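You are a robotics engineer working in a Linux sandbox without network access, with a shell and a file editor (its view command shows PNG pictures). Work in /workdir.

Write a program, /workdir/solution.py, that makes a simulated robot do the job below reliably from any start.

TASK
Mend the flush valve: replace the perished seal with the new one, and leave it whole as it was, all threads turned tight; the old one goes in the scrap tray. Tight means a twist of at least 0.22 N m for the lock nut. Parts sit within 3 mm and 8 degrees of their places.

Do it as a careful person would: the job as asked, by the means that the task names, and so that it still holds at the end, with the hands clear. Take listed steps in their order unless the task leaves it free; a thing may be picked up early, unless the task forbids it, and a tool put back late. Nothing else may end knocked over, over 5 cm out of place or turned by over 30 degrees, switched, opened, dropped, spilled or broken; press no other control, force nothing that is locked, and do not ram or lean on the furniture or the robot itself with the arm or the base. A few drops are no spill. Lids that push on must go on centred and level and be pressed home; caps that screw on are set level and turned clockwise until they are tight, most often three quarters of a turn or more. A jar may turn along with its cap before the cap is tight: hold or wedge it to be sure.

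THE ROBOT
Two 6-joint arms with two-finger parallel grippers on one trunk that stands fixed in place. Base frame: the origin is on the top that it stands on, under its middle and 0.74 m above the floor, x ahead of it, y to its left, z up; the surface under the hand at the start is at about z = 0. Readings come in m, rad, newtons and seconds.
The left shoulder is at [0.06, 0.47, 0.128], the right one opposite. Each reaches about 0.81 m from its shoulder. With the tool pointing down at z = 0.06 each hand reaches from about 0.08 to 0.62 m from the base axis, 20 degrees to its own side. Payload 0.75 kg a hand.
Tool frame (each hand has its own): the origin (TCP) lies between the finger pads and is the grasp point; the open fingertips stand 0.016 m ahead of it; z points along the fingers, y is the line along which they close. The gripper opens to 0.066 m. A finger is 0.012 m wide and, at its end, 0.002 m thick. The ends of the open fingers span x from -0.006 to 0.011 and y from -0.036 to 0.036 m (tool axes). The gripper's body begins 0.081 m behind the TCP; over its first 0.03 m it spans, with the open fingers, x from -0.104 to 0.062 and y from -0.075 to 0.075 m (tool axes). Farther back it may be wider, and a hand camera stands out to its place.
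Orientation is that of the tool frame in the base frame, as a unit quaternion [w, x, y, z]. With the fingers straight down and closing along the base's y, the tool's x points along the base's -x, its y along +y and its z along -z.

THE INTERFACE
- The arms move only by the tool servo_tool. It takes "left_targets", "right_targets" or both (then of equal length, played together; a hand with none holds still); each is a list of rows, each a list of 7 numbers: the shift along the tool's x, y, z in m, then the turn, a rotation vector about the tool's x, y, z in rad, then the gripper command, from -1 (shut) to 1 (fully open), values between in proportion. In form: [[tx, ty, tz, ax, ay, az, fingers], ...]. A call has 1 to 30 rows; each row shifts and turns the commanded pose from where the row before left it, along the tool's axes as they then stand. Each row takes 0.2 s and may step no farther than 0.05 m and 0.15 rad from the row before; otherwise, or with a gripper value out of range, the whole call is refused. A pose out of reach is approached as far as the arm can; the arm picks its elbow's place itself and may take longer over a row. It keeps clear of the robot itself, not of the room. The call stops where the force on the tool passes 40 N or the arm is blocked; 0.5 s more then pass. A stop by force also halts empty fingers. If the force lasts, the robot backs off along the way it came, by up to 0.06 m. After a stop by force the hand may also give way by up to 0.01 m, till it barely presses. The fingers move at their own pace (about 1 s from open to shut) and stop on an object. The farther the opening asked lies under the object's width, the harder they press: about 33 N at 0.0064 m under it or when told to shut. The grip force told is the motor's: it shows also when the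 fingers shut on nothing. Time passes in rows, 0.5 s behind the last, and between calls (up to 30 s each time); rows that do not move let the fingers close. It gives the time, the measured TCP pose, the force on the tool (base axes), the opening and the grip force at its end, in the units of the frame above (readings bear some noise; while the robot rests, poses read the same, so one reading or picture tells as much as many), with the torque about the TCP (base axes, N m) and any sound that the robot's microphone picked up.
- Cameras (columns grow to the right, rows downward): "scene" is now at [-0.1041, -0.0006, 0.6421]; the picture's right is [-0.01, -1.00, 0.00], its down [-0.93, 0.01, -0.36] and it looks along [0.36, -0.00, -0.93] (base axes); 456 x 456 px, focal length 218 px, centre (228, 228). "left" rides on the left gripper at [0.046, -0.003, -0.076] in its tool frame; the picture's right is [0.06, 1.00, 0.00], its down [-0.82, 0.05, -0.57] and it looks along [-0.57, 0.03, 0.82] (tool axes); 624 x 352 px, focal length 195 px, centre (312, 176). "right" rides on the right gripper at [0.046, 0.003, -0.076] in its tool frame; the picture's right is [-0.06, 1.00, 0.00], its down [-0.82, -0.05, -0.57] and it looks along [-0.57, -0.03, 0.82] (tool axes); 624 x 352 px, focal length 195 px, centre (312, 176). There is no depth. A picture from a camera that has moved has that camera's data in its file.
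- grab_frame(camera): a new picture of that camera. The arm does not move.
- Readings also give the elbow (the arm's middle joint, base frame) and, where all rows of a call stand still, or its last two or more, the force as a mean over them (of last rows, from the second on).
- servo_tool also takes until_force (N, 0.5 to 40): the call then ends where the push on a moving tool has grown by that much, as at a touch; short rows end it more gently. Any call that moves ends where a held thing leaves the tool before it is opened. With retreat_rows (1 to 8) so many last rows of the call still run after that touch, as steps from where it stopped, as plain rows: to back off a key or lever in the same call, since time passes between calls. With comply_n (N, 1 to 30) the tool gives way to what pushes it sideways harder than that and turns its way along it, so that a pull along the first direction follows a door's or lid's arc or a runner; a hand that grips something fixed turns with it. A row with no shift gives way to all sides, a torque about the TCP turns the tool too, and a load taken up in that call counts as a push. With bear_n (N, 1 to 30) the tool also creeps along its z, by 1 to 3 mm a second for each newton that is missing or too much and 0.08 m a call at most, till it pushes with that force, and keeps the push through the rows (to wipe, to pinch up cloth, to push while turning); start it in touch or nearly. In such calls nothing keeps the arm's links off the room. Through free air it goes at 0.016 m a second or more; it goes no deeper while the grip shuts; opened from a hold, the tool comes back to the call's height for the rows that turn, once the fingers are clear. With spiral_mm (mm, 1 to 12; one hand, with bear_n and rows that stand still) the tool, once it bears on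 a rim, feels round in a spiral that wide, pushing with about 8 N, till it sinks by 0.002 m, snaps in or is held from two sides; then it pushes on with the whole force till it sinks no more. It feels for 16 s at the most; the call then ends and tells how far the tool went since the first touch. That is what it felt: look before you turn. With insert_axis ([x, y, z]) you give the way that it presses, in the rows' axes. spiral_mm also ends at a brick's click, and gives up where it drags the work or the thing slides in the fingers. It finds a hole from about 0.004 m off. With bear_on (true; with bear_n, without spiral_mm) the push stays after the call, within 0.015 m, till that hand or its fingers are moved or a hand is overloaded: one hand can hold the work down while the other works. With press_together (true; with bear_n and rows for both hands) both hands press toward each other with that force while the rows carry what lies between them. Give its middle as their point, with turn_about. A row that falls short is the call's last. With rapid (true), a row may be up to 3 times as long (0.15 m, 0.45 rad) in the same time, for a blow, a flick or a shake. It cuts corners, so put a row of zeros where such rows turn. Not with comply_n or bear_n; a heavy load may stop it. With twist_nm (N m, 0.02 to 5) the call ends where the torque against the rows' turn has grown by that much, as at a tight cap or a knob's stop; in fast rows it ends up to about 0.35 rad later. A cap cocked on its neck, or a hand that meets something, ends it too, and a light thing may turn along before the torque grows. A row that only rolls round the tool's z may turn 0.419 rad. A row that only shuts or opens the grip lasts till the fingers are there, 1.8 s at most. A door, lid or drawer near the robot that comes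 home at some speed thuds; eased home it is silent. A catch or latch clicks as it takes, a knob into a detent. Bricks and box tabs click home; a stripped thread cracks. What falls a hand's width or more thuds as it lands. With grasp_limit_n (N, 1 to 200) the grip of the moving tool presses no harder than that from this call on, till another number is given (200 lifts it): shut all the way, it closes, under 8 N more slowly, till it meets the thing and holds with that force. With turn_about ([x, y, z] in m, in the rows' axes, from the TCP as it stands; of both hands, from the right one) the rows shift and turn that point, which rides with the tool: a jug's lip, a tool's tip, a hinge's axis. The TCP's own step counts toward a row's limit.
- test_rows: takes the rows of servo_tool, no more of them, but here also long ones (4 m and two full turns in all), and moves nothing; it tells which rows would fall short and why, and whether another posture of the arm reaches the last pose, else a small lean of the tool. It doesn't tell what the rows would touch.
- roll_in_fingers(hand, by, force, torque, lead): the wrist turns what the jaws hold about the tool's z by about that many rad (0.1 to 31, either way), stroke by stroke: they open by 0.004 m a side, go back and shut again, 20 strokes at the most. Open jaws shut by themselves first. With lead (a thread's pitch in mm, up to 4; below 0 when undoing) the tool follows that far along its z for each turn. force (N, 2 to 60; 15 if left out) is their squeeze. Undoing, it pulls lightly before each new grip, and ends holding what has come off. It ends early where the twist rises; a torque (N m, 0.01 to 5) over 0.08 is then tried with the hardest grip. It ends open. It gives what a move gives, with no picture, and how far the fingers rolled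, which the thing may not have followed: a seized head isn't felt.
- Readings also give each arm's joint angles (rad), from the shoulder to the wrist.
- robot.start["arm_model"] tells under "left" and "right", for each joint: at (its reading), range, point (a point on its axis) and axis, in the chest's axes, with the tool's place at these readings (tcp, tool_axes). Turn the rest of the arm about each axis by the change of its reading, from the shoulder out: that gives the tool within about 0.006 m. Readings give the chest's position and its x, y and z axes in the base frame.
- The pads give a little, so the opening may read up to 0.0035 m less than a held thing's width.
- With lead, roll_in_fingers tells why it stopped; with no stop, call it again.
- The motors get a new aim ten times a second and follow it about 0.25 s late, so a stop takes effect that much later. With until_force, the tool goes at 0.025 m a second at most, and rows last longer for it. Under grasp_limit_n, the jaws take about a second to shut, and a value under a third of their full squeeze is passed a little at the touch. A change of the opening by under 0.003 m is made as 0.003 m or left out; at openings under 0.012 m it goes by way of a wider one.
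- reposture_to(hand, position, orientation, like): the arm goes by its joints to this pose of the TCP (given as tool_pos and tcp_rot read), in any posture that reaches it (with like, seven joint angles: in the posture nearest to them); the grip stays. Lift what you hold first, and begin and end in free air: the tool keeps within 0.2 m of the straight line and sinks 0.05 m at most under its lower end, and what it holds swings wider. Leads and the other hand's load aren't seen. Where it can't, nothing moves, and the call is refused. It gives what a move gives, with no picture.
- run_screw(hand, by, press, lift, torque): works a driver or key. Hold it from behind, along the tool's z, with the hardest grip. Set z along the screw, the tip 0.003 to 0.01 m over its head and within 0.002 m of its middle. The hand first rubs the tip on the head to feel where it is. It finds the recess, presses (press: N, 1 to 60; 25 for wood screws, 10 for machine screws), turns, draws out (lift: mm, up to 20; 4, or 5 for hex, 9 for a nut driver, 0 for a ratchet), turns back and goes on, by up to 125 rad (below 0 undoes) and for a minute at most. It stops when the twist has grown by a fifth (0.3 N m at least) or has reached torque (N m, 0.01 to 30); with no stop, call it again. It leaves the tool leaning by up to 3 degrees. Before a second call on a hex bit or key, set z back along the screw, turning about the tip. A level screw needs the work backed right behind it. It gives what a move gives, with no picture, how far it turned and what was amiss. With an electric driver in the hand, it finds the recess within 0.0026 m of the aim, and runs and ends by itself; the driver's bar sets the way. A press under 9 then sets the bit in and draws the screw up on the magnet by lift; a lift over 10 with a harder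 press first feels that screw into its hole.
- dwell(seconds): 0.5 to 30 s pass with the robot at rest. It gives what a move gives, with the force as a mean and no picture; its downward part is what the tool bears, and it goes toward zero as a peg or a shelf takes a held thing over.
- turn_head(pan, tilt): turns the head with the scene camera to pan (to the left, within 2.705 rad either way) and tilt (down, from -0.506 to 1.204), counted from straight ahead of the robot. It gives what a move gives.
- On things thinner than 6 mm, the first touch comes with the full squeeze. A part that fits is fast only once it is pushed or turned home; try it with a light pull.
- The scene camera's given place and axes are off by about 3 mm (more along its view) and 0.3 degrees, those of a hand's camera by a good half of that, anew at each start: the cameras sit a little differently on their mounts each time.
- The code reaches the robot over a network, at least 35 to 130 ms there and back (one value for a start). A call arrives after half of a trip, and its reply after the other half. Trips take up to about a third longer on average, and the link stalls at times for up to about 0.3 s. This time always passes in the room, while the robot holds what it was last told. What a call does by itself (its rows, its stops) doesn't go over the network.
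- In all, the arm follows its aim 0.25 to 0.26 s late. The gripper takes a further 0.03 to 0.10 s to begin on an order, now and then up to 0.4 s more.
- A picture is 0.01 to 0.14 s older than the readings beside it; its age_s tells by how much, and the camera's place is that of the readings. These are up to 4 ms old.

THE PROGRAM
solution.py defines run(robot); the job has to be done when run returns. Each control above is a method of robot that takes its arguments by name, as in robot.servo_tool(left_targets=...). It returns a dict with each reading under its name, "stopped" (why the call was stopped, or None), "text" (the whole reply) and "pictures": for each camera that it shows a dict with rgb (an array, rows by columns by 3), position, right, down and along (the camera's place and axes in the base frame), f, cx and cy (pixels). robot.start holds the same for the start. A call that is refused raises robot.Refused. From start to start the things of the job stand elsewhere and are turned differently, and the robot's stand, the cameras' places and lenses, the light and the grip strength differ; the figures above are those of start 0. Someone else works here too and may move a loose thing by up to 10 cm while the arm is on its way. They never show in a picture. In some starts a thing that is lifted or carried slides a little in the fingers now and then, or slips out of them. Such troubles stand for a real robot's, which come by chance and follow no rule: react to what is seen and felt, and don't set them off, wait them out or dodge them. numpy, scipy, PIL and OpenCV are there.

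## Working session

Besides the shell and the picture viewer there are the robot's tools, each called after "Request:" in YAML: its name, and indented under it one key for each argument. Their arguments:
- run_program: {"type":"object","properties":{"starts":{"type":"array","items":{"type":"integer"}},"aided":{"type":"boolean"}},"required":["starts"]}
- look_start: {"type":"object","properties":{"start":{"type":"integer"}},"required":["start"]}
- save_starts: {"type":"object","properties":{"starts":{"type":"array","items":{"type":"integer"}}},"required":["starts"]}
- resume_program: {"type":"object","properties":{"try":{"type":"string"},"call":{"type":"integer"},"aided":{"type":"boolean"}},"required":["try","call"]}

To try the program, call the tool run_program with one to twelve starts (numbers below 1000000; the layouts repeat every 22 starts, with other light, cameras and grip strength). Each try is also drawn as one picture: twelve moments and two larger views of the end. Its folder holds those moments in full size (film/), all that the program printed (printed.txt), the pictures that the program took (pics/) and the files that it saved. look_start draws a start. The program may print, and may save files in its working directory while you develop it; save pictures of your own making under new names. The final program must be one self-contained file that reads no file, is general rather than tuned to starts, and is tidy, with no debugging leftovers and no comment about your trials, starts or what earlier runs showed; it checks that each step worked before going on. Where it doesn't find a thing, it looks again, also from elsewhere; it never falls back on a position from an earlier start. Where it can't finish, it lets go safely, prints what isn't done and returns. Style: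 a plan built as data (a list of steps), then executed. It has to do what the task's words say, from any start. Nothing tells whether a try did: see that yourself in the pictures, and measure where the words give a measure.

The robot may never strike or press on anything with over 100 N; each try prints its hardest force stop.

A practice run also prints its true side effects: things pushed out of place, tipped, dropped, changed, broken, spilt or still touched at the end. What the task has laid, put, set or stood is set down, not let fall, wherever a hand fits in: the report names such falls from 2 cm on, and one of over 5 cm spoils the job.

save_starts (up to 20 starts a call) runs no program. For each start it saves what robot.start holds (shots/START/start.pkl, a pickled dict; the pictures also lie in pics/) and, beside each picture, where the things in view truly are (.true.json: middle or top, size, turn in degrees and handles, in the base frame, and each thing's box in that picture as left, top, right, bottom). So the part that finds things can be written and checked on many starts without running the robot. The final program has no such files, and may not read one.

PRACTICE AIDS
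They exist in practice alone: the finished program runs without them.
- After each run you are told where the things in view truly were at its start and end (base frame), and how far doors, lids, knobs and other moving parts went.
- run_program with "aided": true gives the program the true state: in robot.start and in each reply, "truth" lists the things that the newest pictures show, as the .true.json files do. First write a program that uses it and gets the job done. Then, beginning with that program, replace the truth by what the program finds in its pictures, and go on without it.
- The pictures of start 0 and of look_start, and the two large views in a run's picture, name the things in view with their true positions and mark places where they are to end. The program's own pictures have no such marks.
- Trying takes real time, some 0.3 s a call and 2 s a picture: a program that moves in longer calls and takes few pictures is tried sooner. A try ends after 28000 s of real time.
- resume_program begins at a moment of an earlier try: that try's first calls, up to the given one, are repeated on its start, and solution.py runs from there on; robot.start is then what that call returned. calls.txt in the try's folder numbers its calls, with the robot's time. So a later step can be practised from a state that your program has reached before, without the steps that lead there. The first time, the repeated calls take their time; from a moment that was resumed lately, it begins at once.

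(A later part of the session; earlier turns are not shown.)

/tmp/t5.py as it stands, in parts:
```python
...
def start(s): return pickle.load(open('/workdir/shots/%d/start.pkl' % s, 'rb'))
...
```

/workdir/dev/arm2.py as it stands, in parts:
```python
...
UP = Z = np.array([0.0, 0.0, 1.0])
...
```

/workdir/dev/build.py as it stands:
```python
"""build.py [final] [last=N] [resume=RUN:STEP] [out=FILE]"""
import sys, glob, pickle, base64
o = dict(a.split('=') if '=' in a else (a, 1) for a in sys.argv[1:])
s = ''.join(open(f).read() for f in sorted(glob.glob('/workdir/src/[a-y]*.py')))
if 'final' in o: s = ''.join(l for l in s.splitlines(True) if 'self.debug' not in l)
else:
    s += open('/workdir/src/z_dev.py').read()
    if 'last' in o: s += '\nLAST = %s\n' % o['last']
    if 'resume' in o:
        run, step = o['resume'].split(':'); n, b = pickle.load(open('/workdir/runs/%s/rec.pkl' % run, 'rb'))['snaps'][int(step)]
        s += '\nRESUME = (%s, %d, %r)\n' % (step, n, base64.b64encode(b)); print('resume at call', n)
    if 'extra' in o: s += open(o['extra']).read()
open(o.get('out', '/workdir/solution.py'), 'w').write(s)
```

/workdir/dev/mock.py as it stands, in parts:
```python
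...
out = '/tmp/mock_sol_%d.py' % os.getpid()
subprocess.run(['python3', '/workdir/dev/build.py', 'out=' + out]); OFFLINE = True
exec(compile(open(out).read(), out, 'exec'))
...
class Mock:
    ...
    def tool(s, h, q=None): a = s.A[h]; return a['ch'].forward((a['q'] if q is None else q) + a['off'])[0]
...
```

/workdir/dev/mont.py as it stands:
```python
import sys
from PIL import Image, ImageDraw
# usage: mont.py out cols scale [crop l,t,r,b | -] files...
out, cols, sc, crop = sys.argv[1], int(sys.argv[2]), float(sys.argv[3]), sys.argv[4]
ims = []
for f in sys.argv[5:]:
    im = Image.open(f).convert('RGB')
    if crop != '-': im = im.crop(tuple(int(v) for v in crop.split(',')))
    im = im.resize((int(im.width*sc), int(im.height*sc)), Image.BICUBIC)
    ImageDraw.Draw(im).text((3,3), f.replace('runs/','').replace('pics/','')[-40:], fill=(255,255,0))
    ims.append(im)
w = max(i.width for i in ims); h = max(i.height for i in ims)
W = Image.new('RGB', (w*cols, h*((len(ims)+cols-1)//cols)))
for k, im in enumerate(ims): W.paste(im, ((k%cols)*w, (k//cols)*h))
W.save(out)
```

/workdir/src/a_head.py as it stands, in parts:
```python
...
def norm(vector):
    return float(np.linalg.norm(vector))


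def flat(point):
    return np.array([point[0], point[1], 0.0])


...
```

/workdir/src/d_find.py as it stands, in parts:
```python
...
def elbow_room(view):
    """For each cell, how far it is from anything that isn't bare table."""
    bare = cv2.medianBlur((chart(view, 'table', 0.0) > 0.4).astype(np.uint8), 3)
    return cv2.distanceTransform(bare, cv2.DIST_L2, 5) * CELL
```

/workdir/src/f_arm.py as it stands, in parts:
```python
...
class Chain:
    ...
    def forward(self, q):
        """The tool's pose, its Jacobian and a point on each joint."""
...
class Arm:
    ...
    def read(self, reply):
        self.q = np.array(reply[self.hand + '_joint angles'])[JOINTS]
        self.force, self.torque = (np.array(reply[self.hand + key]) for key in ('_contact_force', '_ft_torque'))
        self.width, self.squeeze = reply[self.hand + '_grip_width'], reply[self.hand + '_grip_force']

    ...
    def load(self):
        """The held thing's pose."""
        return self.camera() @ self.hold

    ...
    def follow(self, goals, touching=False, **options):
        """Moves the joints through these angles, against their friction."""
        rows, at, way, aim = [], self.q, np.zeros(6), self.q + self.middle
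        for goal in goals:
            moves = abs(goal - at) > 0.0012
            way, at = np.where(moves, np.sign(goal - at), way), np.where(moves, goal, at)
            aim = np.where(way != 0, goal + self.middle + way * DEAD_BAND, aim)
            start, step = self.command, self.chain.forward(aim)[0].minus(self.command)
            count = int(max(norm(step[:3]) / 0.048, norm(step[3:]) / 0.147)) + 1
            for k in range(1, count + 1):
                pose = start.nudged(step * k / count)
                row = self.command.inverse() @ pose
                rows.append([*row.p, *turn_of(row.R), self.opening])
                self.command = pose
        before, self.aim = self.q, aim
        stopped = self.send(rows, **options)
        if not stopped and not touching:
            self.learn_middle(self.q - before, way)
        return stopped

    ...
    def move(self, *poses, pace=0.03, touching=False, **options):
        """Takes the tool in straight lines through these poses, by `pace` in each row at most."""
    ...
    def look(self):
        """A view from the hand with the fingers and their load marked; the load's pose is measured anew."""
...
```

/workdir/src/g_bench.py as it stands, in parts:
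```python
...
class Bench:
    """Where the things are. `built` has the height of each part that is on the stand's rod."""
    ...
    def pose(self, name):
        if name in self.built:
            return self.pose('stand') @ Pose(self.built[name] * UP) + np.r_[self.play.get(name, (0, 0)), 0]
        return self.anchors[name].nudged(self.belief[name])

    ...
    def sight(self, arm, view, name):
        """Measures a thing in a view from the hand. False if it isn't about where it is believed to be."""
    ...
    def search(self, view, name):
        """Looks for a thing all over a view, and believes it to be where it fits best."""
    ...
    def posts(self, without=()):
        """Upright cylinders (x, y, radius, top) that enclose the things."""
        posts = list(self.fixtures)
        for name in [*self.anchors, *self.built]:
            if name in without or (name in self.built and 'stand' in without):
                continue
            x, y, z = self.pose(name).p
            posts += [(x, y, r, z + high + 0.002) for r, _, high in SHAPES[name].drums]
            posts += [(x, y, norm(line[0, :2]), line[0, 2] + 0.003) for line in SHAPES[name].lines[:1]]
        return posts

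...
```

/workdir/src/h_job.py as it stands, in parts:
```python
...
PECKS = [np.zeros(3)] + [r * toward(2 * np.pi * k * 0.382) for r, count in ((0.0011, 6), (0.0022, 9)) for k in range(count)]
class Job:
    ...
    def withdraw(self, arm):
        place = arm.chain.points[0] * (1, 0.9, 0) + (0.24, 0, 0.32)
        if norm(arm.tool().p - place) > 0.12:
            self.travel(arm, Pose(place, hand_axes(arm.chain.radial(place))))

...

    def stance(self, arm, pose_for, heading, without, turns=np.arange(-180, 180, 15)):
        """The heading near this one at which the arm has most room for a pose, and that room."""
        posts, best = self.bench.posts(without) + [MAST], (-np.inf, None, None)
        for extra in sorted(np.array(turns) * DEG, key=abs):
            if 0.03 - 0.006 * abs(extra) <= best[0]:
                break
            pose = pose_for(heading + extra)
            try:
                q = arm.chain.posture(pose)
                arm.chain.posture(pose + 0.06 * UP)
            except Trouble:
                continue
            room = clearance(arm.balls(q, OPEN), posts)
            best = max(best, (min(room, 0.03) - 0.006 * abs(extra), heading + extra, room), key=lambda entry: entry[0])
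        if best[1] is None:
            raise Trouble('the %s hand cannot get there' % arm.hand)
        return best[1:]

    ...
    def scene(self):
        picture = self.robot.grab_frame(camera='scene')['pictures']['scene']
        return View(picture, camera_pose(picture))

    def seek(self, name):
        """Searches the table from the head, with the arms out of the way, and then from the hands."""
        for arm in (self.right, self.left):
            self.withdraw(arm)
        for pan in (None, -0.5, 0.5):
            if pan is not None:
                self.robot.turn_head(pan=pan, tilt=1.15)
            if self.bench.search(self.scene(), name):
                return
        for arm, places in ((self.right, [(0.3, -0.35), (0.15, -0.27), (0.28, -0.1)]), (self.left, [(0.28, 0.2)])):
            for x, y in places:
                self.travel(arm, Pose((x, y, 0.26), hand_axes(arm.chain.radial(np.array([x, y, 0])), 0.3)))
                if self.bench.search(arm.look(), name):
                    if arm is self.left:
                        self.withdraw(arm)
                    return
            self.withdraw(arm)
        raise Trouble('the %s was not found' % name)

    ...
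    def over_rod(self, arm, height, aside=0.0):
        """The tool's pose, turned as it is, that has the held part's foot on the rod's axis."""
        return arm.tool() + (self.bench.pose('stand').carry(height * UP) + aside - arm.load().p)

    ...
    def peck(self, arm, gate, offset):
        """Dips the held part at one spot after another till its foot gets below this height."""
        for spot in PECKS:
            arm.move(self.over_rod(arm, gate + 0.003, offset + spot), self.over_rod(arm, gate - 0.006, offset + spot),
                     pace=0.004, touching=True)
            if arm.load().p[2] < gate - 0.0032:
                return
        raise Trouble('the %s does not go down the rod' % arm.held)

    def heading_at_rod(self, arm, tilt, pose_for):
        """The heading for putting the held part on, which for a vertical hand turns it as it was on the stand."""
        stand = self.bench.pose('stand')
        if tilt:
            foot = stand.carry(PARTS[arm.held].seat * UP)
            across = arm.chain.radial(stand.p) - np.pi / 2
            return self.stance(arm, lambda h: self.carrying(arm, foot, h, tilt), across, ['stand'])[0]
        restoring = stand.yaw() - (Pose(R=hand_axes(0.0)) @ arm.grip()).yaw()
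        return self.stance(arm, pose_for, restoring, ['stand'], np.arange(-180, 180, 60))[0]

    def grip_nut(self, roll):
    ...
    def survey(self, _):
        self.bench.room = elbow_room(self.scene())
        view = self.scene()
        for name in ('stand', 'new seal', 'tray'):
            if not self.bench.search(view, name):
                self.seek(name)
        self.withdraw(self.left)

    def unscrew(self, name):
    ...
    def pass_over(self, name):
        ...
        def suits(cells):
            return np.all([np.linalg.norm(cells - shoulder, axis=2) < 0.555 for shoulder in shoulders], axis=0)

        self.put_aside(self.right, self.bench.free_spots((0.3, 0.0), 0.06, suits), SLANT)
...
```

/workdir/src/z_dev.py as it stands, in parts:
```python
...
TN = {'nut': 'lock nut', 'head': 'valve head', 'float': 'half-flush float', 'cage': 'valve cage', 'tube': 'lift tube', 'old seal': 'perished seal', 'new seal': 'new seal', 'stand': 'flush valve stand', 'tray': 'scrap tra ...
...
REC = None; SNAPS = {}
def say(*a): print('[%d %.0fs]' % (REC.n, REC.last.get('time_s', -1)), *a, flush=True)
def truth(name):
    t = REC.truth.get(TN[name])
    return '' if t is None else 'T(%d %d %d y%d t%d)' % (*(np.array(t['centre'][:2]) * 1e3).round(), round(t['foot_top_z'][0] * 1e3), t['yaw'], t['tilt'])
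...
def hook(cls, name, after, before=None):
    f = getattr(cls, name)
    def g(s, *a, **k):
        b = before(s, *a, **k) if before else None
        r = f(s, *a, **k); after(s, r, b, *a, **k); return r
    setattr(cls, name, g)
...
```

```bash
cd /workdir; export OMP_NUM_THREADS=1 OPENBLAS_NUM_THREADS=1; cat >> src/z_dev.py <<'E'
if globals().get('JOINTLOG'):
    hook(Arm, 'follow', lambda s, r, b, goals, touching=False, **k: say('     follow travel', (goals[-1] - b[0]) * 1e3, 'miss', (s.q - goals[-1]) * 1e3, 'aimed', (s.aim - goals[-1]) * 1e3, 'middle', b[1] * 1e3), lambda s, *a, **k: (s.q, s.middle))
E
sed -i "s/OFFLINE = True/OFFLINE = True; JOINTLOG = 'joints' in opts/" dev/mock.py; python3 dev/mock.py 18 joints=1 | tail -32 | cut -c1-220
```

```text
[211 264s]   settle 0 calls [-0.3 -0.3  0.4] -> [-0.3 -0.3  0.4] lean [ 0.1 -2.7 -1.7]
[212 265s]   take tube w 0.025 gf 33 F [ 0.  0. -3.] T [0. 0. 0.]
[213 266s]      follow travel [  0.  -50.4 -68.4   0.  118.8  -0.1] miss [-0.   1.4  2.4 -0.  -1.8  0.1] aimed [  1.8  -3.7  -1.2  -2.8 -18.1   1.5] middle [  1.8   5.3   7.3  -2.8 -21.6   1.4]
[213 266s]   move [ 283.6 -436.4  117.8] miss [-0.4 -0.1 -1. ] F [ 0.  0. -3.] foot 28.9
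[214 271s]      follow travel [1364.3  258.  -829.9    4.2  565.9 1448.4] miss [ -5.3   9.  -17.1  11.8  -0.9  -4.4] aimed [  7.3  13.1  -3.1  -0.8 -16.6   6.4] middle [  1.8   4.1   5.4  -2.8 -20.1   1.4]
[214 271s]   move [  77.4 -147.7  288. ] miss [-0.2  4.1  2.1] F [ 0.  0. -3.] foot 202.2
[215 271s]   load tube ov1.00 sh0.75 su0 n127 grip [-1.7  0.  88.1] [0.1 0. ] [  77.6 -142.6  202. ] y-60 t0.9 T(77 -142 202 y-60 t0)
[215 271s]   sight stand True ov1.00 sh0.94 su1 n478 moved [ 0.6 -0.4 -0. ] [  34.9 -150.7    0.1] y0 t0.1 T(35 -150 0 y0 t0)
[216 272s]      follow travel [143.9 -18.   26.5 -14.2   0.5 142.6] miss [-1.9 -2.  -1.5 -2.8 -0.5 -2.6] aimed [ 12.  -12.9  29.3 -15.4 -19.8  10.4] middle [  6.5  -3.9  20.8 -13.4 -19.3   5.4]
[216 272s]   move [  33.  -150.7  288. ] miss [1.2 0.  1.1] F [ 0.  0. -3.] foot 201.2
[217 273s]      follow travel [  4.6  -6.2  37.3  -0.  -31.2   4.6] miss [ 2.4  0.2 -1.3  0.  -2.8  1.4] aimed [ 13.8 -11.1  30.6 -10.8 -22.8  12.8] middle [  8.3  -2.1  22.1 -10.8 -19.3   7.8]
[217 273s]   move [  32.8 -151.   280. ] miss [-0.8  0.7  0.3] F [ 0.  0. -3.] foot 192.4
[218 274s]      follow travel [ 0.   0.   0.  -2.7  3.9  0. ] miss [0.  0.  0.  1.7 0.1 0. ] aimed [  6.9  -2.2  22.8 -12.8 -14.2   7. ] middle [  6.9  -2.2  22.8 -10.8 -17.7   7. ]
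[218 274s]   settle 1 calls [-0.9  1.1  0.3] -> [-0.5 -0.1  0.3] lean [-3.9 -1.3 -0.2]
[219 275s]      follow travel [ -1.5  -4.9  40.    0.  -35.2  -1.5] miss [-1.5 -1.1  3.  -0.   0.2 -1.5] aimed [  1.4 -11.2  31.3 -10.8 -21.3   2. ] middle [  6.9  -2.2  22.8 -10.8 -17.8   7. ]
[219 275s]   move* [  32.8 -151.1  270. ] miss [ 0.5 -0.7 -0.5] F [ 0.  0. -3.] foot 181.6
[220 277s]      follow travel [   1.4   -4.3  121.3    0.  -116.9    1.7] miss [ 3.6 -2.7  6.7  1.  -2.1  2.3] aimed [ 12.4 -11.2  31.3 -10.8 -21.3  12. ] middle [  6.9  -2.2  22.8 -10.8 -17.8   7. ]
[220 277s]   move* [  32.8 -150.9  234.6] miss [-1.2 -1.4 -1.2] F [ 0.  0. -3.] foot 145.5
[221 280s]      follow travel [  -4.4   11.2  104.6   -0.  -115.8   -4.3] miss [ 2.4 -5.2  5.4  0.  -4.2 -0.7] aimed [  1.4   6.8  31.3 -10.8 -21.3   2. ] middle [  6.9  -2.2  22.8 -10.8 -17.8   7. ]
[221 280s]   move* [  32.9 -150.7  198.5] miss [-0.7 -0.9  0.1] F [ 0.  0. -3.] foot 110.6
[222 282s]      follow travel [  -2.5   21.4   95.    -0.  -116.5   -2.3] miss [ 3.5 -5.4  9.   3.   1.5  0.3] aimed [  1.4   6.8  31.3 -10.8 -21.3   2. ] middle [  6.9  -2.2  22.8 -10.8 -17.8   7. ]
[222 282s]   move* [  33.  -151.1  163.7] miss [-1.4 -3.  -0.9] F [ 0.  0. -3.] foot 74.8
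[223 283s]      follow travel [ -6.   24.4  28.1   0.  -52.5  -6.1] miss [ 3.  -8.4  3.9  2.  13.5  1.1] aimed [  1.4   6.8  31.3 -10.9 -21.3   2. ] middle [  6.9  -2.2  22.8 -10.8 -17.8   7. ]
[223 283s]   move* [  33.2 -150.7  146.8] miss [-1.  -4.1  1.6] F [ 0.   0.  11.4] foot 60.5
[225 285s]      follow travel [ -0.  -16.4 -50.8  -0.1  67.3   0.3] miss [ 0.  -5.6  7.8  1.1  0.7 -0.3] aimed [  6.9 -11.2  14.3 -10.8 -14.3   6.7] middle [  6.9  -2.2  22.8 -10.8 -17.8   7. ]
[225 285s]   move [  32.2 -154.3  168.5] miss [ 0.  -2.5 -0.5] F [ 0.  0. -3.] 
[226 285s]   sight stand True ov0.72 sh0.63 su0 n539 moved [0.  0.1 0. ] [  34.9 -150.6    0.1] y-0 t0.1 T(35 -150 0 y0 t0)
[226 285s]   gauge tube False ov0.32 sh0.27 su59 n155 z 60.5 -> 60.5 T(34 -154 61 y-59 t0)
[226 285s] TROUBLE the tube is not home
Not done: fit tube - the tube is not home
[226 285s] END real 8
RESULT 18 hard 9 t 285 mast 20@1 table 22@7 things 11@5 cage yaw -39 old seal [-0.3  0.2  3. ] tube [-1.3 -4.1  0. ] cage [ 291.2 -194.7  -34. ] float [ 193.9 -215.6 -114. ] head [ 218.9 -131.2 -153. ] nut [ 143.2 -141.1
```

```bash
cd /workdir; ls -la runs/*/rec.pkl runs/*/log.pkl; cat dev/e6.py | head -40; python3 - <<'E'
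import pickle
d=pickle.load(open('/workdir/runs/010_start0/rec.pkl','rb'))
print(type(d), d.keys() if isinstance(d,dict) else len(d))
L=d['log'] if isinstance(d,dict) else d
print(len(L)); print(L[3][0],L[3][1], {k:v for k,v in L[3][2].items() if k not in('truth','pictures')})
E
```

```text
-rw-r--r-- 1 agent agent 20465832 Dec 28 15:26 runs/005_start0/log.pkl
-rw-r--r-- 1 agent agent 20464852 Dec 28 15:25 runs/005_start10/log.pkl
-rw-r--r-- 1 agent agent 20470473 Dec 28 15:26 runs/005_start12/log.pkl
-rw-r--r-- 1 agent agent  5290448 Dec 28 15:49 runs/006_start0/log.pkl
-rw-r--r-- 1 agent agent 17855681 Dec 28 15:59 runs/007_start0/log.pkl
-rw-r--r-- 1 agent agent  5290682 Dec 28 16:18 runs/008_start0/log.pkl
-rw-r--r-- 1 agent agent   225946 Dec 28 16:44 runs/009_start0/log.pkl
-rw-r--r-- 1 agent agent   233094 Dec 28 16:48 runs/009_start10/log.pkl
-rw-r--r-- 1 agent agent   241457 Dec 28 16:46 runs/009_start12/log.pkl
-rw-r--r-- 1 agent agent   224794 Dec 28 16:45 runs/009_start3/log.pkl
-rw-r--r-- 1 agent agent    71664 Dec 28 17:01 runs/011_start0/rec.pkl
-rw-r--r-- 1 agent agent    71715 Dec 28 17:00 runs/011_start12/rec.pkl
def run(robot):
    a = Arm(robot, 'right'); b = Arm(robot, 'left')
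    T = {t['name']: t for t in robot.start['truth']}
    V = np.array(T['lock nut']['centre']) * [1, 1, 0]
    hd = np.arctan2(*(V - a.base)[[1, 0]]); D = hand_axes(hd)
    REC = []; rng = np.random.default_rng(1)
    def play(aims, tag):
        r = a.play(aims, [1.0] * len(aims)); REC.append(dict(tag=tag, aims=np.array(aims), q=a.q.copy(), qr=np.array(r['right_joint angles'])[JOINTS], t=r['time_s'], F=a.F, T=a.T, p=a.p, R=a.R))
    def path(p, R, step=0.04):
        p0, R0 = a.chain.forward(a.aim)[:2]; rv = turn_of(R @ R0.T); q = a.aim; out = []
        n = max(1, int(np.ceil(max(np.linalg.norm(p - p0) / step, np.linalg.norm(rv) / 0.115))))
        for k in range(1, n + 1):
            q = a.chain.inverse(p0 + (p - p0) * k / n, turn(rv * k / n) @ R0, q)[0]; out.append(q)
        return out
    play(path(np.array([0.22, -0.3, 0.30]), hand_axes(0.8)), 'go'); play(path(V + .25 * Z, D), 'go'); play([a.aim], 'rest'); play([a.aim] * 5, 'rest')
    q0 = a.aim.copy()
    for k in range(22): play([q0 + rng.uniform(-.018, .018, 6)], 'A')
    for k in range(16):
        q = q0 + rng.uniform(-.018, .018, 6); play([a.aim + (q - a.aim) * i / 6 for i in range(1, 7)], 'B')
        if k % 4 == 0: play([a.aim] * 3, 'rest')
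    for k in range(14):
        q = q0 + rng.uniform(-.018, .018, 6); play([q + d / 1e3 * np.array([1, 1, -1, 1, 1, 1]) for d in (0, 12, -10, 8, -6, 3, 0)], 'C')
    for j in range(2):
        for k in list(range(1, 9)) + list(range(7, -9, -1)) + list(range(-7, 1)):
            if j == 0: play([q0 + k * .003], 'stair')
    play([q0], 'go')
    for z in (.26, .27, .28, .30, .32, .34, .32, .30, .28, .27, .26, .25, .24): play(path(V + z * Z, D, 0.01), 'D')
    pickle.dump(dict(rec=REC, start={k: v for k, v in robot.start.items() if k != 'pictures'}), open('rec.pkl', 'wb'))
    a.move(([0.25, -0.15, 0.3], hand_axes(0.8)), ([0.33, -0.12, 0.25], hand_axes(0)))
    b.move(([0.33, 0.25, 0.33], hand_axes(-np.pi / 2, 0.5)), ([0.33, 0.12, 0.33], hand_axes(-np.pi / 2, 0.85)))
    b.shot('side'); print(a.p, a.R, b.p, b.R)
    a.move(([0.33, -0.12, 0.25], hand_axes(np.pi / 2))); b.shot('front'); print(a.p, a.R)Traceback (most recent call last):
  File "<stdin>", line 2, in <module>
FileNotFoundError: [Errno 2] No such file or directory: '/workdir/runs/010_start0/rec.pkl'
```

```bash
cd /workdir; export OMP_NUM_THREADS=1 OPENBLAS_NUM_THREADS=1; python3 - <<'E'
import pickle
for n in range(40):
    st=pickle.load(open('/workdir/shots/%d/start.pkl'%n,'rb')); print(n, st['left_tool_pos'], st['right_tool_pos'], st['head pan, tilt'] if 'head pan, tilt' in st else '')
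print(st['arm_model']['right'])
E
```

```text
0 [0.2999, 0.4693, 0.3236] [0.2918, -0.3008, 0.3528] [-0.01, 1.201]
1 [0.3001, 0.4692, 0.3241] [0.2684, -0.3216, 0.3657] [0.066, 1.201]
2 [0.3006, 0.471, 0.3395] [0.2644, -0.3251, 0.3441] [0.138, 1.183]
3 [0.3963, 0.4715, 0.2912] [0.3732, -0.3987, 0.2984] [-0.045, 1.176]
4 [0.3965, 0.469, 0.2918] [0.3691, -0.4207, 0.2983] [-0.061, 1.201]
5 [0.3001, 0.4693, 0.3236] [0.2544, -0.3951, 0.3522] [-0.023, 1.201]
6 [0.3963, 0.4691, 0.2919] [0.2984, -0.4034, 0.2993] [0.15, 1.201]
7 [0.3, 0.4706, 0.3236] [0.2515, -0.3347, 0.3605] [-0.052, 1.178]
8 [0.3003, 0.4696, 0.3237] [0.2941, -0.3549, 0.3272] [0.009, 1.201]
9 [0.3003, 0.471, 0.3348] [0.2619, -0.3271, 0.3402] [-0.326, 1.072]
10 [0.3962, 0.4705, 0.292] [0.3329, -0.3486, 0.2988] [-0.038, 1.159]
11 [0.3963, 0.47, 0.2912] [0.3666, -0.4261, 0.2987] [0.047, 1.201]
12 [0.2741, 0.0914, 0.2968] [0.3105, -0.1695, 0.2974] [0.234, 1.086]
13 [0.3962, 0.4722, 0.2923] [0.3489, -0.4284, 0.2989] [0.023, 1.201]
14 [0.3001, 0.4704, 0.3241] [0.2838, -0.4377, 0.3679] [0.093, 1.201]
15 [0.3005, 0.4697, 0.3335] [0.3096, -0.3721, 0.3389] [0.019, 1.066]
16 [0.3, 0.4697, 0.333] [0.3058, -0.4485, 0.338] [0.213, 1.114]
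17 [0.3007, 0.4693, 0.3445] [0.2991, -0.2937, 0.3482] [0.237, 1.201]
18 [0.3963, 0.4687, 0.2923] [0.3175, -0.4508, 0.2991] [-0.07, 1.201]
19 [0.3002, 0.47, 0.3346] [0.285, -0.3881, 0.3391] [-0.141, 1.094]
20 [0.2593, 0.1297, 0.3247] [0.2649, -0.1138, 0.2973] [0.251, 1.127]
21 [0.3004, 0.4693, 0.3306] [0.3117, -0.2788, 0.3373] [0.063, 1.169]
22 [0.3963, 0.4687, 0.2917] [0.3186, -0.3525, 0.299] [-0.278, 1.07]
23 [0.3, 0.4692, 0.3242] [0.2827, -0.4164, 0.3222] [0.18, 1.201]
24 [0.3963, 0.4715, 0.2925] [0.3477, -0.4291, 0.299] [-0.026, 1.201]
25 [0.3001, 0.471, 0.3242] [0.2941, -0.2979, 0.3216] [0.194, 1.201]
26 [0.3002, 0.4697, 0.3276] [0.2937, -0.3388, 0.3325] [-0.286, 1.201]
27 [0.3001, 0.4696, 0.3238] [0.3467, -0.4693, 0.2993] [0.141, 1.143]
28 [0.3004, 0.4693, 0.3236] [0.2877, -0.3047, 0.2989] [-0.086, 1.201]
29 [0.3003, 0.4708, 0.3241] [0.2537, -0.3331, 0.3537] [0.106, 1.171]
30 [0.3964, 0.4686, 0.2918] [0.3597, -0.3879, 0.2985] [-0.063, 1.079]
31 [0.3005, 0.4707, 0.3246] [0.3061, -0.4621, 0.2996] [-0.052, 1.201]
32 [0.3963, 0.4704, 0.2917] [0.3671, -0.3586, 0.2989] [0.122, 1.038]
33 [0.3961, 0.4701, 0.2912] [0.3313, -0.4923, 0.299] [-0.079, 1.201]
34 [0.2642, 0.1179, 0.2975] [0.259, -0.127, 0.2972] [0.082, 1.201]
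35 [0.3961, 0.4722, 0.2912] [0.3282, -0.3322, 0.2985] [-0.031, 1.117]
36 [0.2999, 0.4703, 0.3242] [0.3316, -0.4964, 0.3249] [-0.194, 1.105]
37 [0.3965, 0.4691, 0.2922] [0.3137, -0.4261, 0.2988] [0.094, 1.201]
38 [0.3, 0.4697, 0.3367] [0.3006, -0.3838, 0.3415] [0.047, 1.164]
39 [0.3002, 0.4691, 0.3239] [0.2941, -0.2985, 0.2986] [0.159, 1.201]
{'at': [0.63303, -0.19268, 0.0, 1.54654, -0.00052, 1.80676, 0.6339], 'range': [[-3.05433, 3.05433], [-1.81514, 1.22173], [0.0, 0.0], [0.03491, 3.10669], [-3.05433, 3.05433], [-1.8326, 2.19911], [-3.05433, 3.05433]], 'point': [[0.06, -0.47, -0.048], [0.06, -0.47, 0.0], [0.06, -0.47, 0.0], [0.0608, -0.4694, 0.3059], [0.2183, -0.3539, 0.3489], [0.297, -0.2961, 0.3704], [0.2955, -0.2973, 0.2657]], 'axis': [[0.0, 0.0, 1.0], [-0.5915, 0.8063, 0.0], [0.0, 0.0, 0.0], [-0.5915, 0.8063, 0.0], [0.7874, 0.5777, 0.2152], [-0.5914, 0.8063, -0.0005], [-0.0151, -0.0117, -0.9998]], 'slides': [False, False, False, False, False, False, False], 'tcp': [0.2941, -0.2984, 0.1707], 'tool_axes': [[-0.9999, 0.0019, 0.0143], [0.0017, 0.9999, -0.0117], [-0.0143, -0.0117, -0.9998]]}
```

```bash
cd /workdir; export OMP_NUM_THREADS=1 OPENBLAS_NUM_THREADS=1; python3 - <<'E'
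s=open('src/f_arm.py').read()
s=s.replace("""        if not stopped and not touching:
            self.learn_middle""","""        was, now, wanted = (self.chain.forward(q)[0].p[2] for q in (before, self.q, goals[-1]))
        if not stopped and (not touching or abs(now - wanted) < 0.1 * abs(was - wanted)):
            self.learn_middle""")
open('src/f_arm.py','w').write(s)
s=open('src/g_bench.py').read()
s=s.replace("""            if name in without or (name in self.built and 'stand' in without):""","""            if name in without or (name in self.built and ('stand' in without or 'stand' not in self.anchors)):""")
open('src/g_bench.py','w').write(s)
s=open('src/h_job.py').read()
s=s.replace("""        self.bench.room = elbow_room(self.scene())
        view = self.scene()
        for name in ('stand', 'new seal', 'tray'):
            if not self.bench.search(view, name):
                self.seek(name)
        self.withdraw(self.left)
""","""        for arm in (self.right, self.left):
            self.withdraw(arm)
        view = self.scene()
        self.bench.room = elbow_room(view)
        for name in ('stand', 'new seal', 'tray'):
            if not self.bench.search(view, name):
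                self.seek(name)
""")
s=s.replace("""            return np.all([np.linalg.norm(cells - shoulder, axis=2) < 0.555 for shoulder in shoulders], axis=0)
""","""            right, left = (np.linalg.norm(cells - shoulder, axis=2) for shoulder in shoulders)
            return (right < 0.66) & (left < 0.555)
""")
s=s.replace("""        for spot in PECKS:
            arm.move(self.over_rod(arm, gate + 0.003, offset + spot), self.over_rod(arm, gate - 0.006, offset + spot),
                     pace=0.004, touching=True)
            if arm.load().p[2] < gate - 0.0032:
                return
""","""        for spot in PECKS:
            low = self.over_rod(arm, gate - 0.006, offset + spot)
            arm.move(low + 0.009 * UP, low, pace=0.004, touching=True)
            if arm.load().p[2] < gate - 0.0032:
                return
            offset = offset - 0.3 * flat(arm.tool().p - low.p)
""")
s=s.replace("""        return self.stance(arm, pose_for, restoring, ['stand'], np.arange(-180, 180, 60))[0]
""","""        return self.stance(arm, pose_for, restoring, ['stand'], np.arange(-180, 180, 60), ample=0.008)[0]
""")
s=s.replace("turns=np.arange(-180, 180, 15)):","turns=np.arange(-180, 180, 15), ample=0.03):")
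s=s.replace("if 0.03 - 0.006 * abs(extra) <= best[0]","if ample - 0.006 * abs(extra) <= best[0]").replace("(min(room, 0.03) -","(min(room, ample) -")
open('src/h_job.py','w').write(s)
E
(python3 dev/mock.py 0,1,2,3,4,5,6,7,8,9,10 > /tmp/ma.txt & python3 dev/mock.py 11,12,13,14,15,16,17,18,19,20,21 > /tmp/mb.txt; wait); cat /tmp/ma.txt /tmp/mb.txt > /tmp/m.txt; cat /tmp/m.txt| grep "TROUBLE\|RESULT\|MOCK\|Error" | cut -c1-220
```

```text
RESULT 0 hard 12 t 480 mast 20@1 table 21@7 things 11@5 cage yaw -59 old seal [-0.9  0.2  3. ]
RESULT 1 hard 11 t 478 mast 19@15 table 21@7 things 11@5 cage yaw -0 old seal [0.  0.3 3. ]
RESULT 2 hard 10 t 487 mast 20@1 table 21@7 things 11@5 cage yaw -59 old seal [ 0.  -0.9  3. ]
[12 11s] TROUBLE the stand is not where it was
RESULT 3 hard 0 t 11 mast 59@1 table 267@1 things 86@1 cage yaw 0 new seal [ 94. 216. -32.]
RESULT 4 hard 13 t 485 mast 20@15 table 22@7 things 11@11 cage yaw -61 old seal [-1.   0.7  3. ]
[253 328s] TROUBLE the cage does not go down the rod
RESULT 5 hard 12 t 328 mast 20@1 table 20@7 things 10@5 cage yaw -54 old seal [-0.8 -0.2  3. ] cage [ 7.1  1.7 80. ] float [ 195.  -214.7 -114. ] head [ 223.3 -131.  -153. ] nut [ 147.3 -134.5 -173. ]
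RESULT 6 hard 10 t 489 mast 20@15 table 20@7 things 12@11 cage yaw -59 old seal [-0.5 -1.2  3. ]
RESULT 7 hard 12 t 503 mast 20@1 table 19@7 things 10@11 cage yaw -1 old seal [ 0.1 -1.5  3. ]
RESULT 8 hard 12 t 478 mast 20@1 table 20@7 things 10@5 cage yaw -60 old seal [ 0.1 -0.1  3. ]
RESULT 9 hard 12 t 484 mast 20@15 table 21@7 things 11@5 cage yaw -61 old seal [-0.7  0.5  3. ]
RESULT 10 hard 10 t 469 mast 59@8 table 20@7 things 10@11 cage yaw 2 old seal [-1.2 -0.5  3. ]
RESULT 11 hard 15 t 486 mast 20@15 table 19@7 things 11@11 cage yaw -60 old seal [-1.3  0.4  3. ]
[12 11s] TROUBLE a pose is awkward for the arm
RESULT 12 hard 0 t 11 mast 199@0 table 327@0 things 160@0 cage yaw 0 new seal [ 70. 211. -32.]
RESULT 13 hard 11 t 477 mast 68@15 table 21@7 things 11@11 cage yaw 1 old seal [-0.6 -2.2  3. ]
RESULT 14 hard 12 t 478 mast 20@1 table 22@7 things 11@5 cage yaw -59 old seal [-0.5 -0.7  3. ]
[10 5s] TROUBLE a pose is awkward for the arm
RESULT 15 hard 0 t 5 mast 199@0 table 325@0 things 176@0 cage yaw 0 new seal [142.  76. -32.]
RESULT 16 hard 12 t 476 mast 20@2 table 23@7 things 11@11 cage yaw 2 old seal [-0.6 -1.2  3. ]
RESULT 17 hard 14 t 476 mast 68@15 table 22@7 things 10@5 cage yaw -1 old seal [-0.2 -0.   3. ]
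RESULT 18 hard 11 t 481 mast 20@15 table 21@7 things 10@11 cage yaw -60 old seal [-0.9 -0.4  3. ]
RESULT 19 hard 14 t 469 mast 68@15 table 21@7 things 11@11 cage yaw -1 old seal [-0.3 -0.6  3. ]
[12 11s] TROUBLE a pose is awkward for the arm
RESULT 20 hard 0 t 11 mast 200@0 table 327@0 things 163@0 cage yaw 0 new seal [-25. 229. -32.]
RESULT 21 hard 11 t 476 mast 68@15 table 22@7 things 11@11 cage yaw 0 old seal [-1.4 -0.6  3. ]
```

```bash
cd /workdir; export OMP_NUM_THREADS=1 OPENBLAS_NUM_THREADS=1; grep -B16 "RESULT 3 " /tmp/m.txt | cut -c1-190; grep -B12 "RESULT 12 " /tmp/m.txt | cut -c1-190;  grep -B32 "RESULT 5 " /tmp/m.txt | cut -c1-190; grep -B400 "RESULT 0 " /tmp/m.txt | grep "cage" | cut -c1-190; mkdir -p /tmp/mock; rm -f /tmp/mock/*; python3 dev/mock.py 12 pics=1 >/dev/null; python3 dev/mont.py /tmp/a.png 2 1 - /tmp/mock/0000_scene.png shots/12/pics/000_scene.png
```

```text
[1 0s]   search tray True [102.5 220.4   0. ] y-99 t0.0 T(103 221 0 y81 t0)
[1 0s] STEP 1 unscrew nut real 1 offsets [ 0.  0. 10.  0.  0.  0.] flex [ 0.  0. -2.  0.  8.  0.] mount [0. 0. 0. 0. 0. 0.]
[2 4s]   move [  84.6 -149.7  236. ] miss [-0.6  1.   6.3] F [ 0.  0. -3.] 
[3 4s]   sight stand True ov0.72 sh0.63 su13 n560 moved [14.5 -4.7 -0.4] [  81.2 -155.7   -0. ] y-0 t0.1 T(85 -150 0 y0 t0)
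[4 6s]   move [  81.1 -155.8  236. ] miss [-1.5 -0.5  1.2] F [ 0.  0. -3.] 
[5 6s]   sight stand True ov0.79 sh0.69 su5 n548 moved [ 0.1 -0.1 -1. ] [  81.7 -155.4   -0. ] y-0 t0.1 T(85 -150 0 y0 t0)
[6 7s]   move [  81.6 -155.6  216. ] miss [ 0.  -0.4 -2.3] F [ 0.  0. -3.] 
[7 7s]   sight stand True ov0.74 sh0.64 su8 n520 moved [ 0.1  0.5 -0.6] [  81.7 -155.4   -0. ] y1 t0.1 T(85 -150 0 y0 t0)
[8 8s]   move [  81.6 -155.7  191. ] miss [ 0.1 -1.1  0.6] F [ 0.  0. -3.] 
[9 8s]   sight stand True ov0.72 sh0.63 su10 n493 moved [ 0.1  1.1 -0.2] [  81.7 -154.9   -0.1] y1 t0.1 T(85 -150 0 y0 t0)
[10 8s]   move [  81.6 -155.3  190.9] miss [ 0.1 -0.8  0.4] F [ 0.  0. -3.] 
[10 8s]   settle 1 calls [ 0.  -2.   0.8] -> [ 0.1 -0.8  0.4] lean [ 0.6  0.8 -1.3]
[12 11s]   sight stand False ov0.96 sh0.88 su36 n497 moved [0. 0. 0.] [  81.7 -154.9   -0.1] y1 t0.1 T(85 -150 0 y0 t0)
[12 11s] TROUBLE the stand is not where it was
Not done: unscrew nut - the stand is not where it was
[12 11s] END real 1
RESULT 3 hard 0 t 11 mast 59@1 table 267@1 things 86@1 cage yaw 0 new seal [ 94. 216. -32.]
[2 7s]   move [300.1 422.9 320. ] miss [-0.1 -0.2  1.1] F [ 0.  0. -3.] 
[3 7s]   search stand False  T(135 -100 0 y0 t0)
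[4 7s]   search stand False  T(135 -100 0 y0 t0)
[6 7s]   search stand False  T(135 -100 0 y0 t0)
[8 7s]   search stand False  T(135 -100 0 y0 t0)
[9 9s]   move [ 300. -350.  260.] miss [-1.3  0.7  1. ] F [ 0.  0. -3.] 
[10 9s]   search stand False  T(135 -100 0 y0 t0)
[11 11s]   move [ 150. -270.  260.] miss [-0.6  0.1  0.2] F [ 0.  0. -3.] 
[12 11s]   search stand False  T(135 -100 0 y0 t0)
[12 11s] TROUBLE a pose is awkward for the arm
Not done: survey table - a pose is awkward for the arm
[12 11s] END real 4
RESULT 12 hard 0 t 11 mast 199@0 table 327@0 things 160@0 cage yaw 0 new seal [ 70. 211. -32.]
[227 291s]   move [ 329.7 -342.1  108. ] miss [-1.2 -0.3 -0.1] F [ 0.  0. -3.] 
[228 291s]   sight cage True ov0.92 sh0.76 su0 n182 moved [ 0.   0.1 -0. ] [ 329.8 -342.1    0. ] y-40 t0.1 T(330 -343 0 y-39 t0)
[229 292s]   move [ 329.8 -342.1   83. ] miss [-0.4  0.3 -0.2] F [ 0.  0. -3.] 
[230 292s]   sight cage True ov0.96 sh0.76 su1 n179 moved [ 0.2 -0.2 -0.1] [ 329.8 -342.1    0. ] y-40 t0.1 T(330 -343 0 y-39 t0)
[231 293s]   settle 1 calls [-0.7  0.5 -0.1] -> [ 0.3  0.2 -0.1] lean [-1.  -5.4  3.9]
[232 294s]   take cage w 0.046 gf 33 F [ 0.  0. -3.] T [0. 0. 0.]
[233 295s]   move [ 330.3 -342.3  113. ] miss [1.  0.4 1.8] F [ 0.  0. -3.] foot 31.8
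[234 300s]   move [  94.5 -143.3  283. ] miss [0.6 3.  1.2] F [ 0.  0. -3.] foot 201.3
[235 300s]   load cage ov1.00 sh0.90 su1 n148 grip [ 0.8  0.5 83. ] [-0.2 -0.3] [  94.3 -139.9  201.3] y-60 t0.4 T(95 -140 201 y-59 t0)
[235 300s]   sight stand True ov0.88 sh0.76 su0 n435 moved [ 0.2 -0.1  0.1] [  34.6 -150.1    0.1] y-0 t0.0 T(35 -150 0 y0 t0)
[236 301s]   move [  35.  -150.1  283.1] miss [ 0.5  0.  -0.4] F [ 0.  0. -3.] foot 199.8
[237 304s]   move [  35.2 -150.   201.1] miss [ 0.2 -0.2  0.6] F [ 0.  0. -3.] foot 118.8
[237 304s]   settle 0 calls [0.1 0.1 0.6] -> [0.1 0.1 0.6] lean [0. 0. 0.]
[238 305s]   move* [  35.3 -150.3  191.1] miss [-0.9 -0.1  5.6] F [ 0.   0.  12.9] foot 113.8
[239 307s]   move* [  36.7 -150.7  191.1] miss [-1.6 -0.4  6.1] F [ 0.   0.  11.8] foot 114.2
[240 308s]   move* [  35.5 -150.4  191.1] miss [-0.9 -0.5  5.8] F [ 0.   0.  14.6] foot 114.0
[241 310s]   move* [  36.8 -152.3  191.1] miss [-0.4 -0.2  5.7] F [ 0.   0.  13.1] foot 113.8
[242 311s]   move* [  37.6 -150.4  191.1] miss [-1.8 -0.7  5.6] F [ 0.   0.  13.3] foot 113.7
[243 313s]   move* [  36.6 -151.3  191.1] miss [-1.  -0.5  6. ] F [ 0.   0.  14.7] foot 114.1
[244 314s]   move* [  39.1 -151.6  191.1] miss [-1.3  0.   5.7] F [ 0.   0.  13.5] foot 113.8
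[245 316s]   move* [  40.9 -151.2  191.1] miss [-1.1 -0.3  5.7] F [ 0.   0.  15.5] foot 113.8
[246 317s]   move* [  37.5 -149.6  191.1] miss [-2.5  0.6  5.6] F [ 0.   0.  12.9] foot 113.8
[247 319s]   move* [  40.2 -153.9  191. ] miss [-1.4 -0.9  5.7] F [ 0.   0.  13.4] foot 113.8
[248 321s]   move* [  41.9 -149.8  191. ] miss [-1.  -1.4  5.8] F [ 0.   0.  15.3] foot 113.9
[249 322s]   move* [  38.7 -151.3  191. ] miss [-2.3 -0.4  5.9] F [ 0.   0.  13.6] foot 114.0
[250 324s]   move* [  43.5 -152.3  191. ] miss [-0.8 -0.8  6. ] F [ 0.   0.  15.5] foot 114.1
[251 325s]   move* [  41.3 -148.8  191. ] miss [-2.9 -0.5  5.8] F [ 0.  0. 14.] foot 113.9
[252 327s]   move* [  42.  -152.8  191. ] miss [-1.2 -0.8  5.7] F [ 0.   0.  15.7] foot 113.9
[253 328s]   move* [  45.6 -149.8  191. ] miss [-1.1 -1.1  5.6] F [ 0.   0.  14.8] foot 113.7
[253 328s] TROUBLE the cage does not go down the rod
Not done: fit cage - the cage does not go down the rod
[253 328s] END real 8
RESULT 5 hard 12 t 328 mast 20@1 table 20@7 things 10@5 cage yaw -54 old seal [-0.8 -0.2  3. ] cage [ 7.1  1.7 80. ] float [ 195.  -214.7 -114. ] head [ 223.3 -131.  -153. ] nut [ 147.3 -134
[101 129s] STEP 5 take_off cage real 4 offsets [  4.3  -0.8   6.7 -36.7  -6.9   2. ] flex [ 0.   0.3 -1.6 -0.3  8.8 -0. ] mount [ 0.1 -0.2 -0.2 -1.6  2.   0.3]
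[108 137s]   take cage w 0.046 gf 33 F [ 0.  0. -3.] T [0. 0. 0.]
[112 146s]   load cage ov1.00 sh0.80 su0 n147 grip [-1.2  0.1 83. ] [ 0.1 -0. ] [ 324.6 -344.6   17. ] y-38 t0.8 T(325 -343 17 y-38 t0)
[117 150s]   sight cage True ov0.90 sh0.77 su0 n186 moved [-0.9 -0.5  0.1] [ 329.6 -340.2    0. ] y-39 t0.1 T(330 -338 0 y-38 t0)
[225 287s] STEP 11 fit cage real 8 offsets [  6.9   1.4   3.5 -37.1  -6.1   6.5] flex [ 0.   0.2 -1.3 -0.4  5.3 -0. ] mount [ 0.1 -0.2 -0.4 -1.6  2.3  0.3]
[227 291s]   sight cage True ov0.90 sh0.76 su0 n185 moved [ 0.1 -0.2  0.1] [ 329.8 -339.5    0. ] y-39 t0.1 T(330 -338 0 y-38 t0)
[229 292s]   sight cage True ov0.91 sh0.76 su0 n183 moved [0.  0.1 0. ] [ 329.8 -339.4    0. ] y-39 t0.1 T(330 -338 0 y-38 t0)
[231 293s]   sight cage True ov0.96 sh0.76 su1 n179 moved [-0.2 -0.1 -0.2] [ 329.7 -339.5    0. ] y-39 t0.1 T(330 -338 0 y-38 t0)
[233 295s]   take cage w 0.046 gf 33 F [ 0.  0. -3.] T [0. 0. 0.]
[236 300s]   load cage ov1.00 sh0.89 su0 n150 grip [ 0.9  0.2 83. ] [-0.3 -0.1] [  95.4 -141.2  203.5] y-60 t0.8 T(94 -140 203 y-60 t0)
[249 316s]   gauge cage True ov0.72 sh0.60 su0 n183 z 34.2 -> 34.3 T(35 -150 34 y-59 t0)
RESULT 0 hard 12 t 480 mast 20@1 table 21@7 things 11@5 cage yaw -59 old seal [-0.9  0.2  3. ]
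```

View /tmp/a.png

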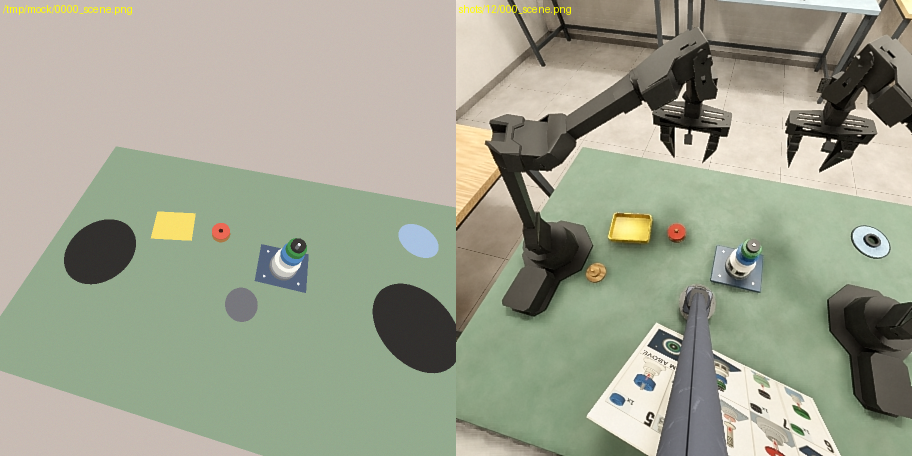

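```bash
cd /workdir; export OMP_NUM_THREADS=1 OPENBLAS_NUM_THREADS=1; python3 - <<'E'
s=open('src/h_job.py').read()
s=s.replace("""        for spot in PECKS:
            low = self.over_rod(arm, gate - 0.006, offset + spot)
""","""        drift = np.zeros(3)
        for spot in PECKS:
            low = self.over_rod(arm, gate - 0.006, offset + spot - drift)
""").replace("""            offset = offset - 0.3 * flat(arm.tool().p - low.p)
""","""            drift = (drift + flat(arm.tool().p - low.p)) / 2
""")
s=s.replace("[(0.3, -0.35), (0.15, -0.27), (0.28, -0.1)]","[(0.3, -0.35), (0.15, -0.27), (0.26, -0.15)]")
open('src/h_job.py','w').write(s)
E
cat > dev/lenient.py <<'E'

def _check(self, arm, name):
    view = arm.look()
    if not self.bench.sight(arm, view, name): say('LENIENT check', name)
    return view
Job.check = _check
_gauge = Bench.gauge
def _g(s, view, name):
    if _gauge(s, view, name): return True
    t = REC.truth.get(TN[name]); say('LENIENT gauge', name)
    if t is None or norm(flat(np.array(t['centre']) - s.pose('stand').p)) > .012: return False
    s.built[name] = t['foot_top_z'][0]; return True
Bench.gauge = _g
E
python3 dev/mock.py 5 | grep "RESULT\|TROUB"; python3 dev/build.py extra=dev/lenient.py; python3 -c "import ast;ast.parse(open('solution.py').read())"
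```

```text
RESULT 5 hard 11 t 483 mast 20@1 table 20@7 things 10@5 cage yaw -58 old seal [-0.8 -0.2  3. ]
```

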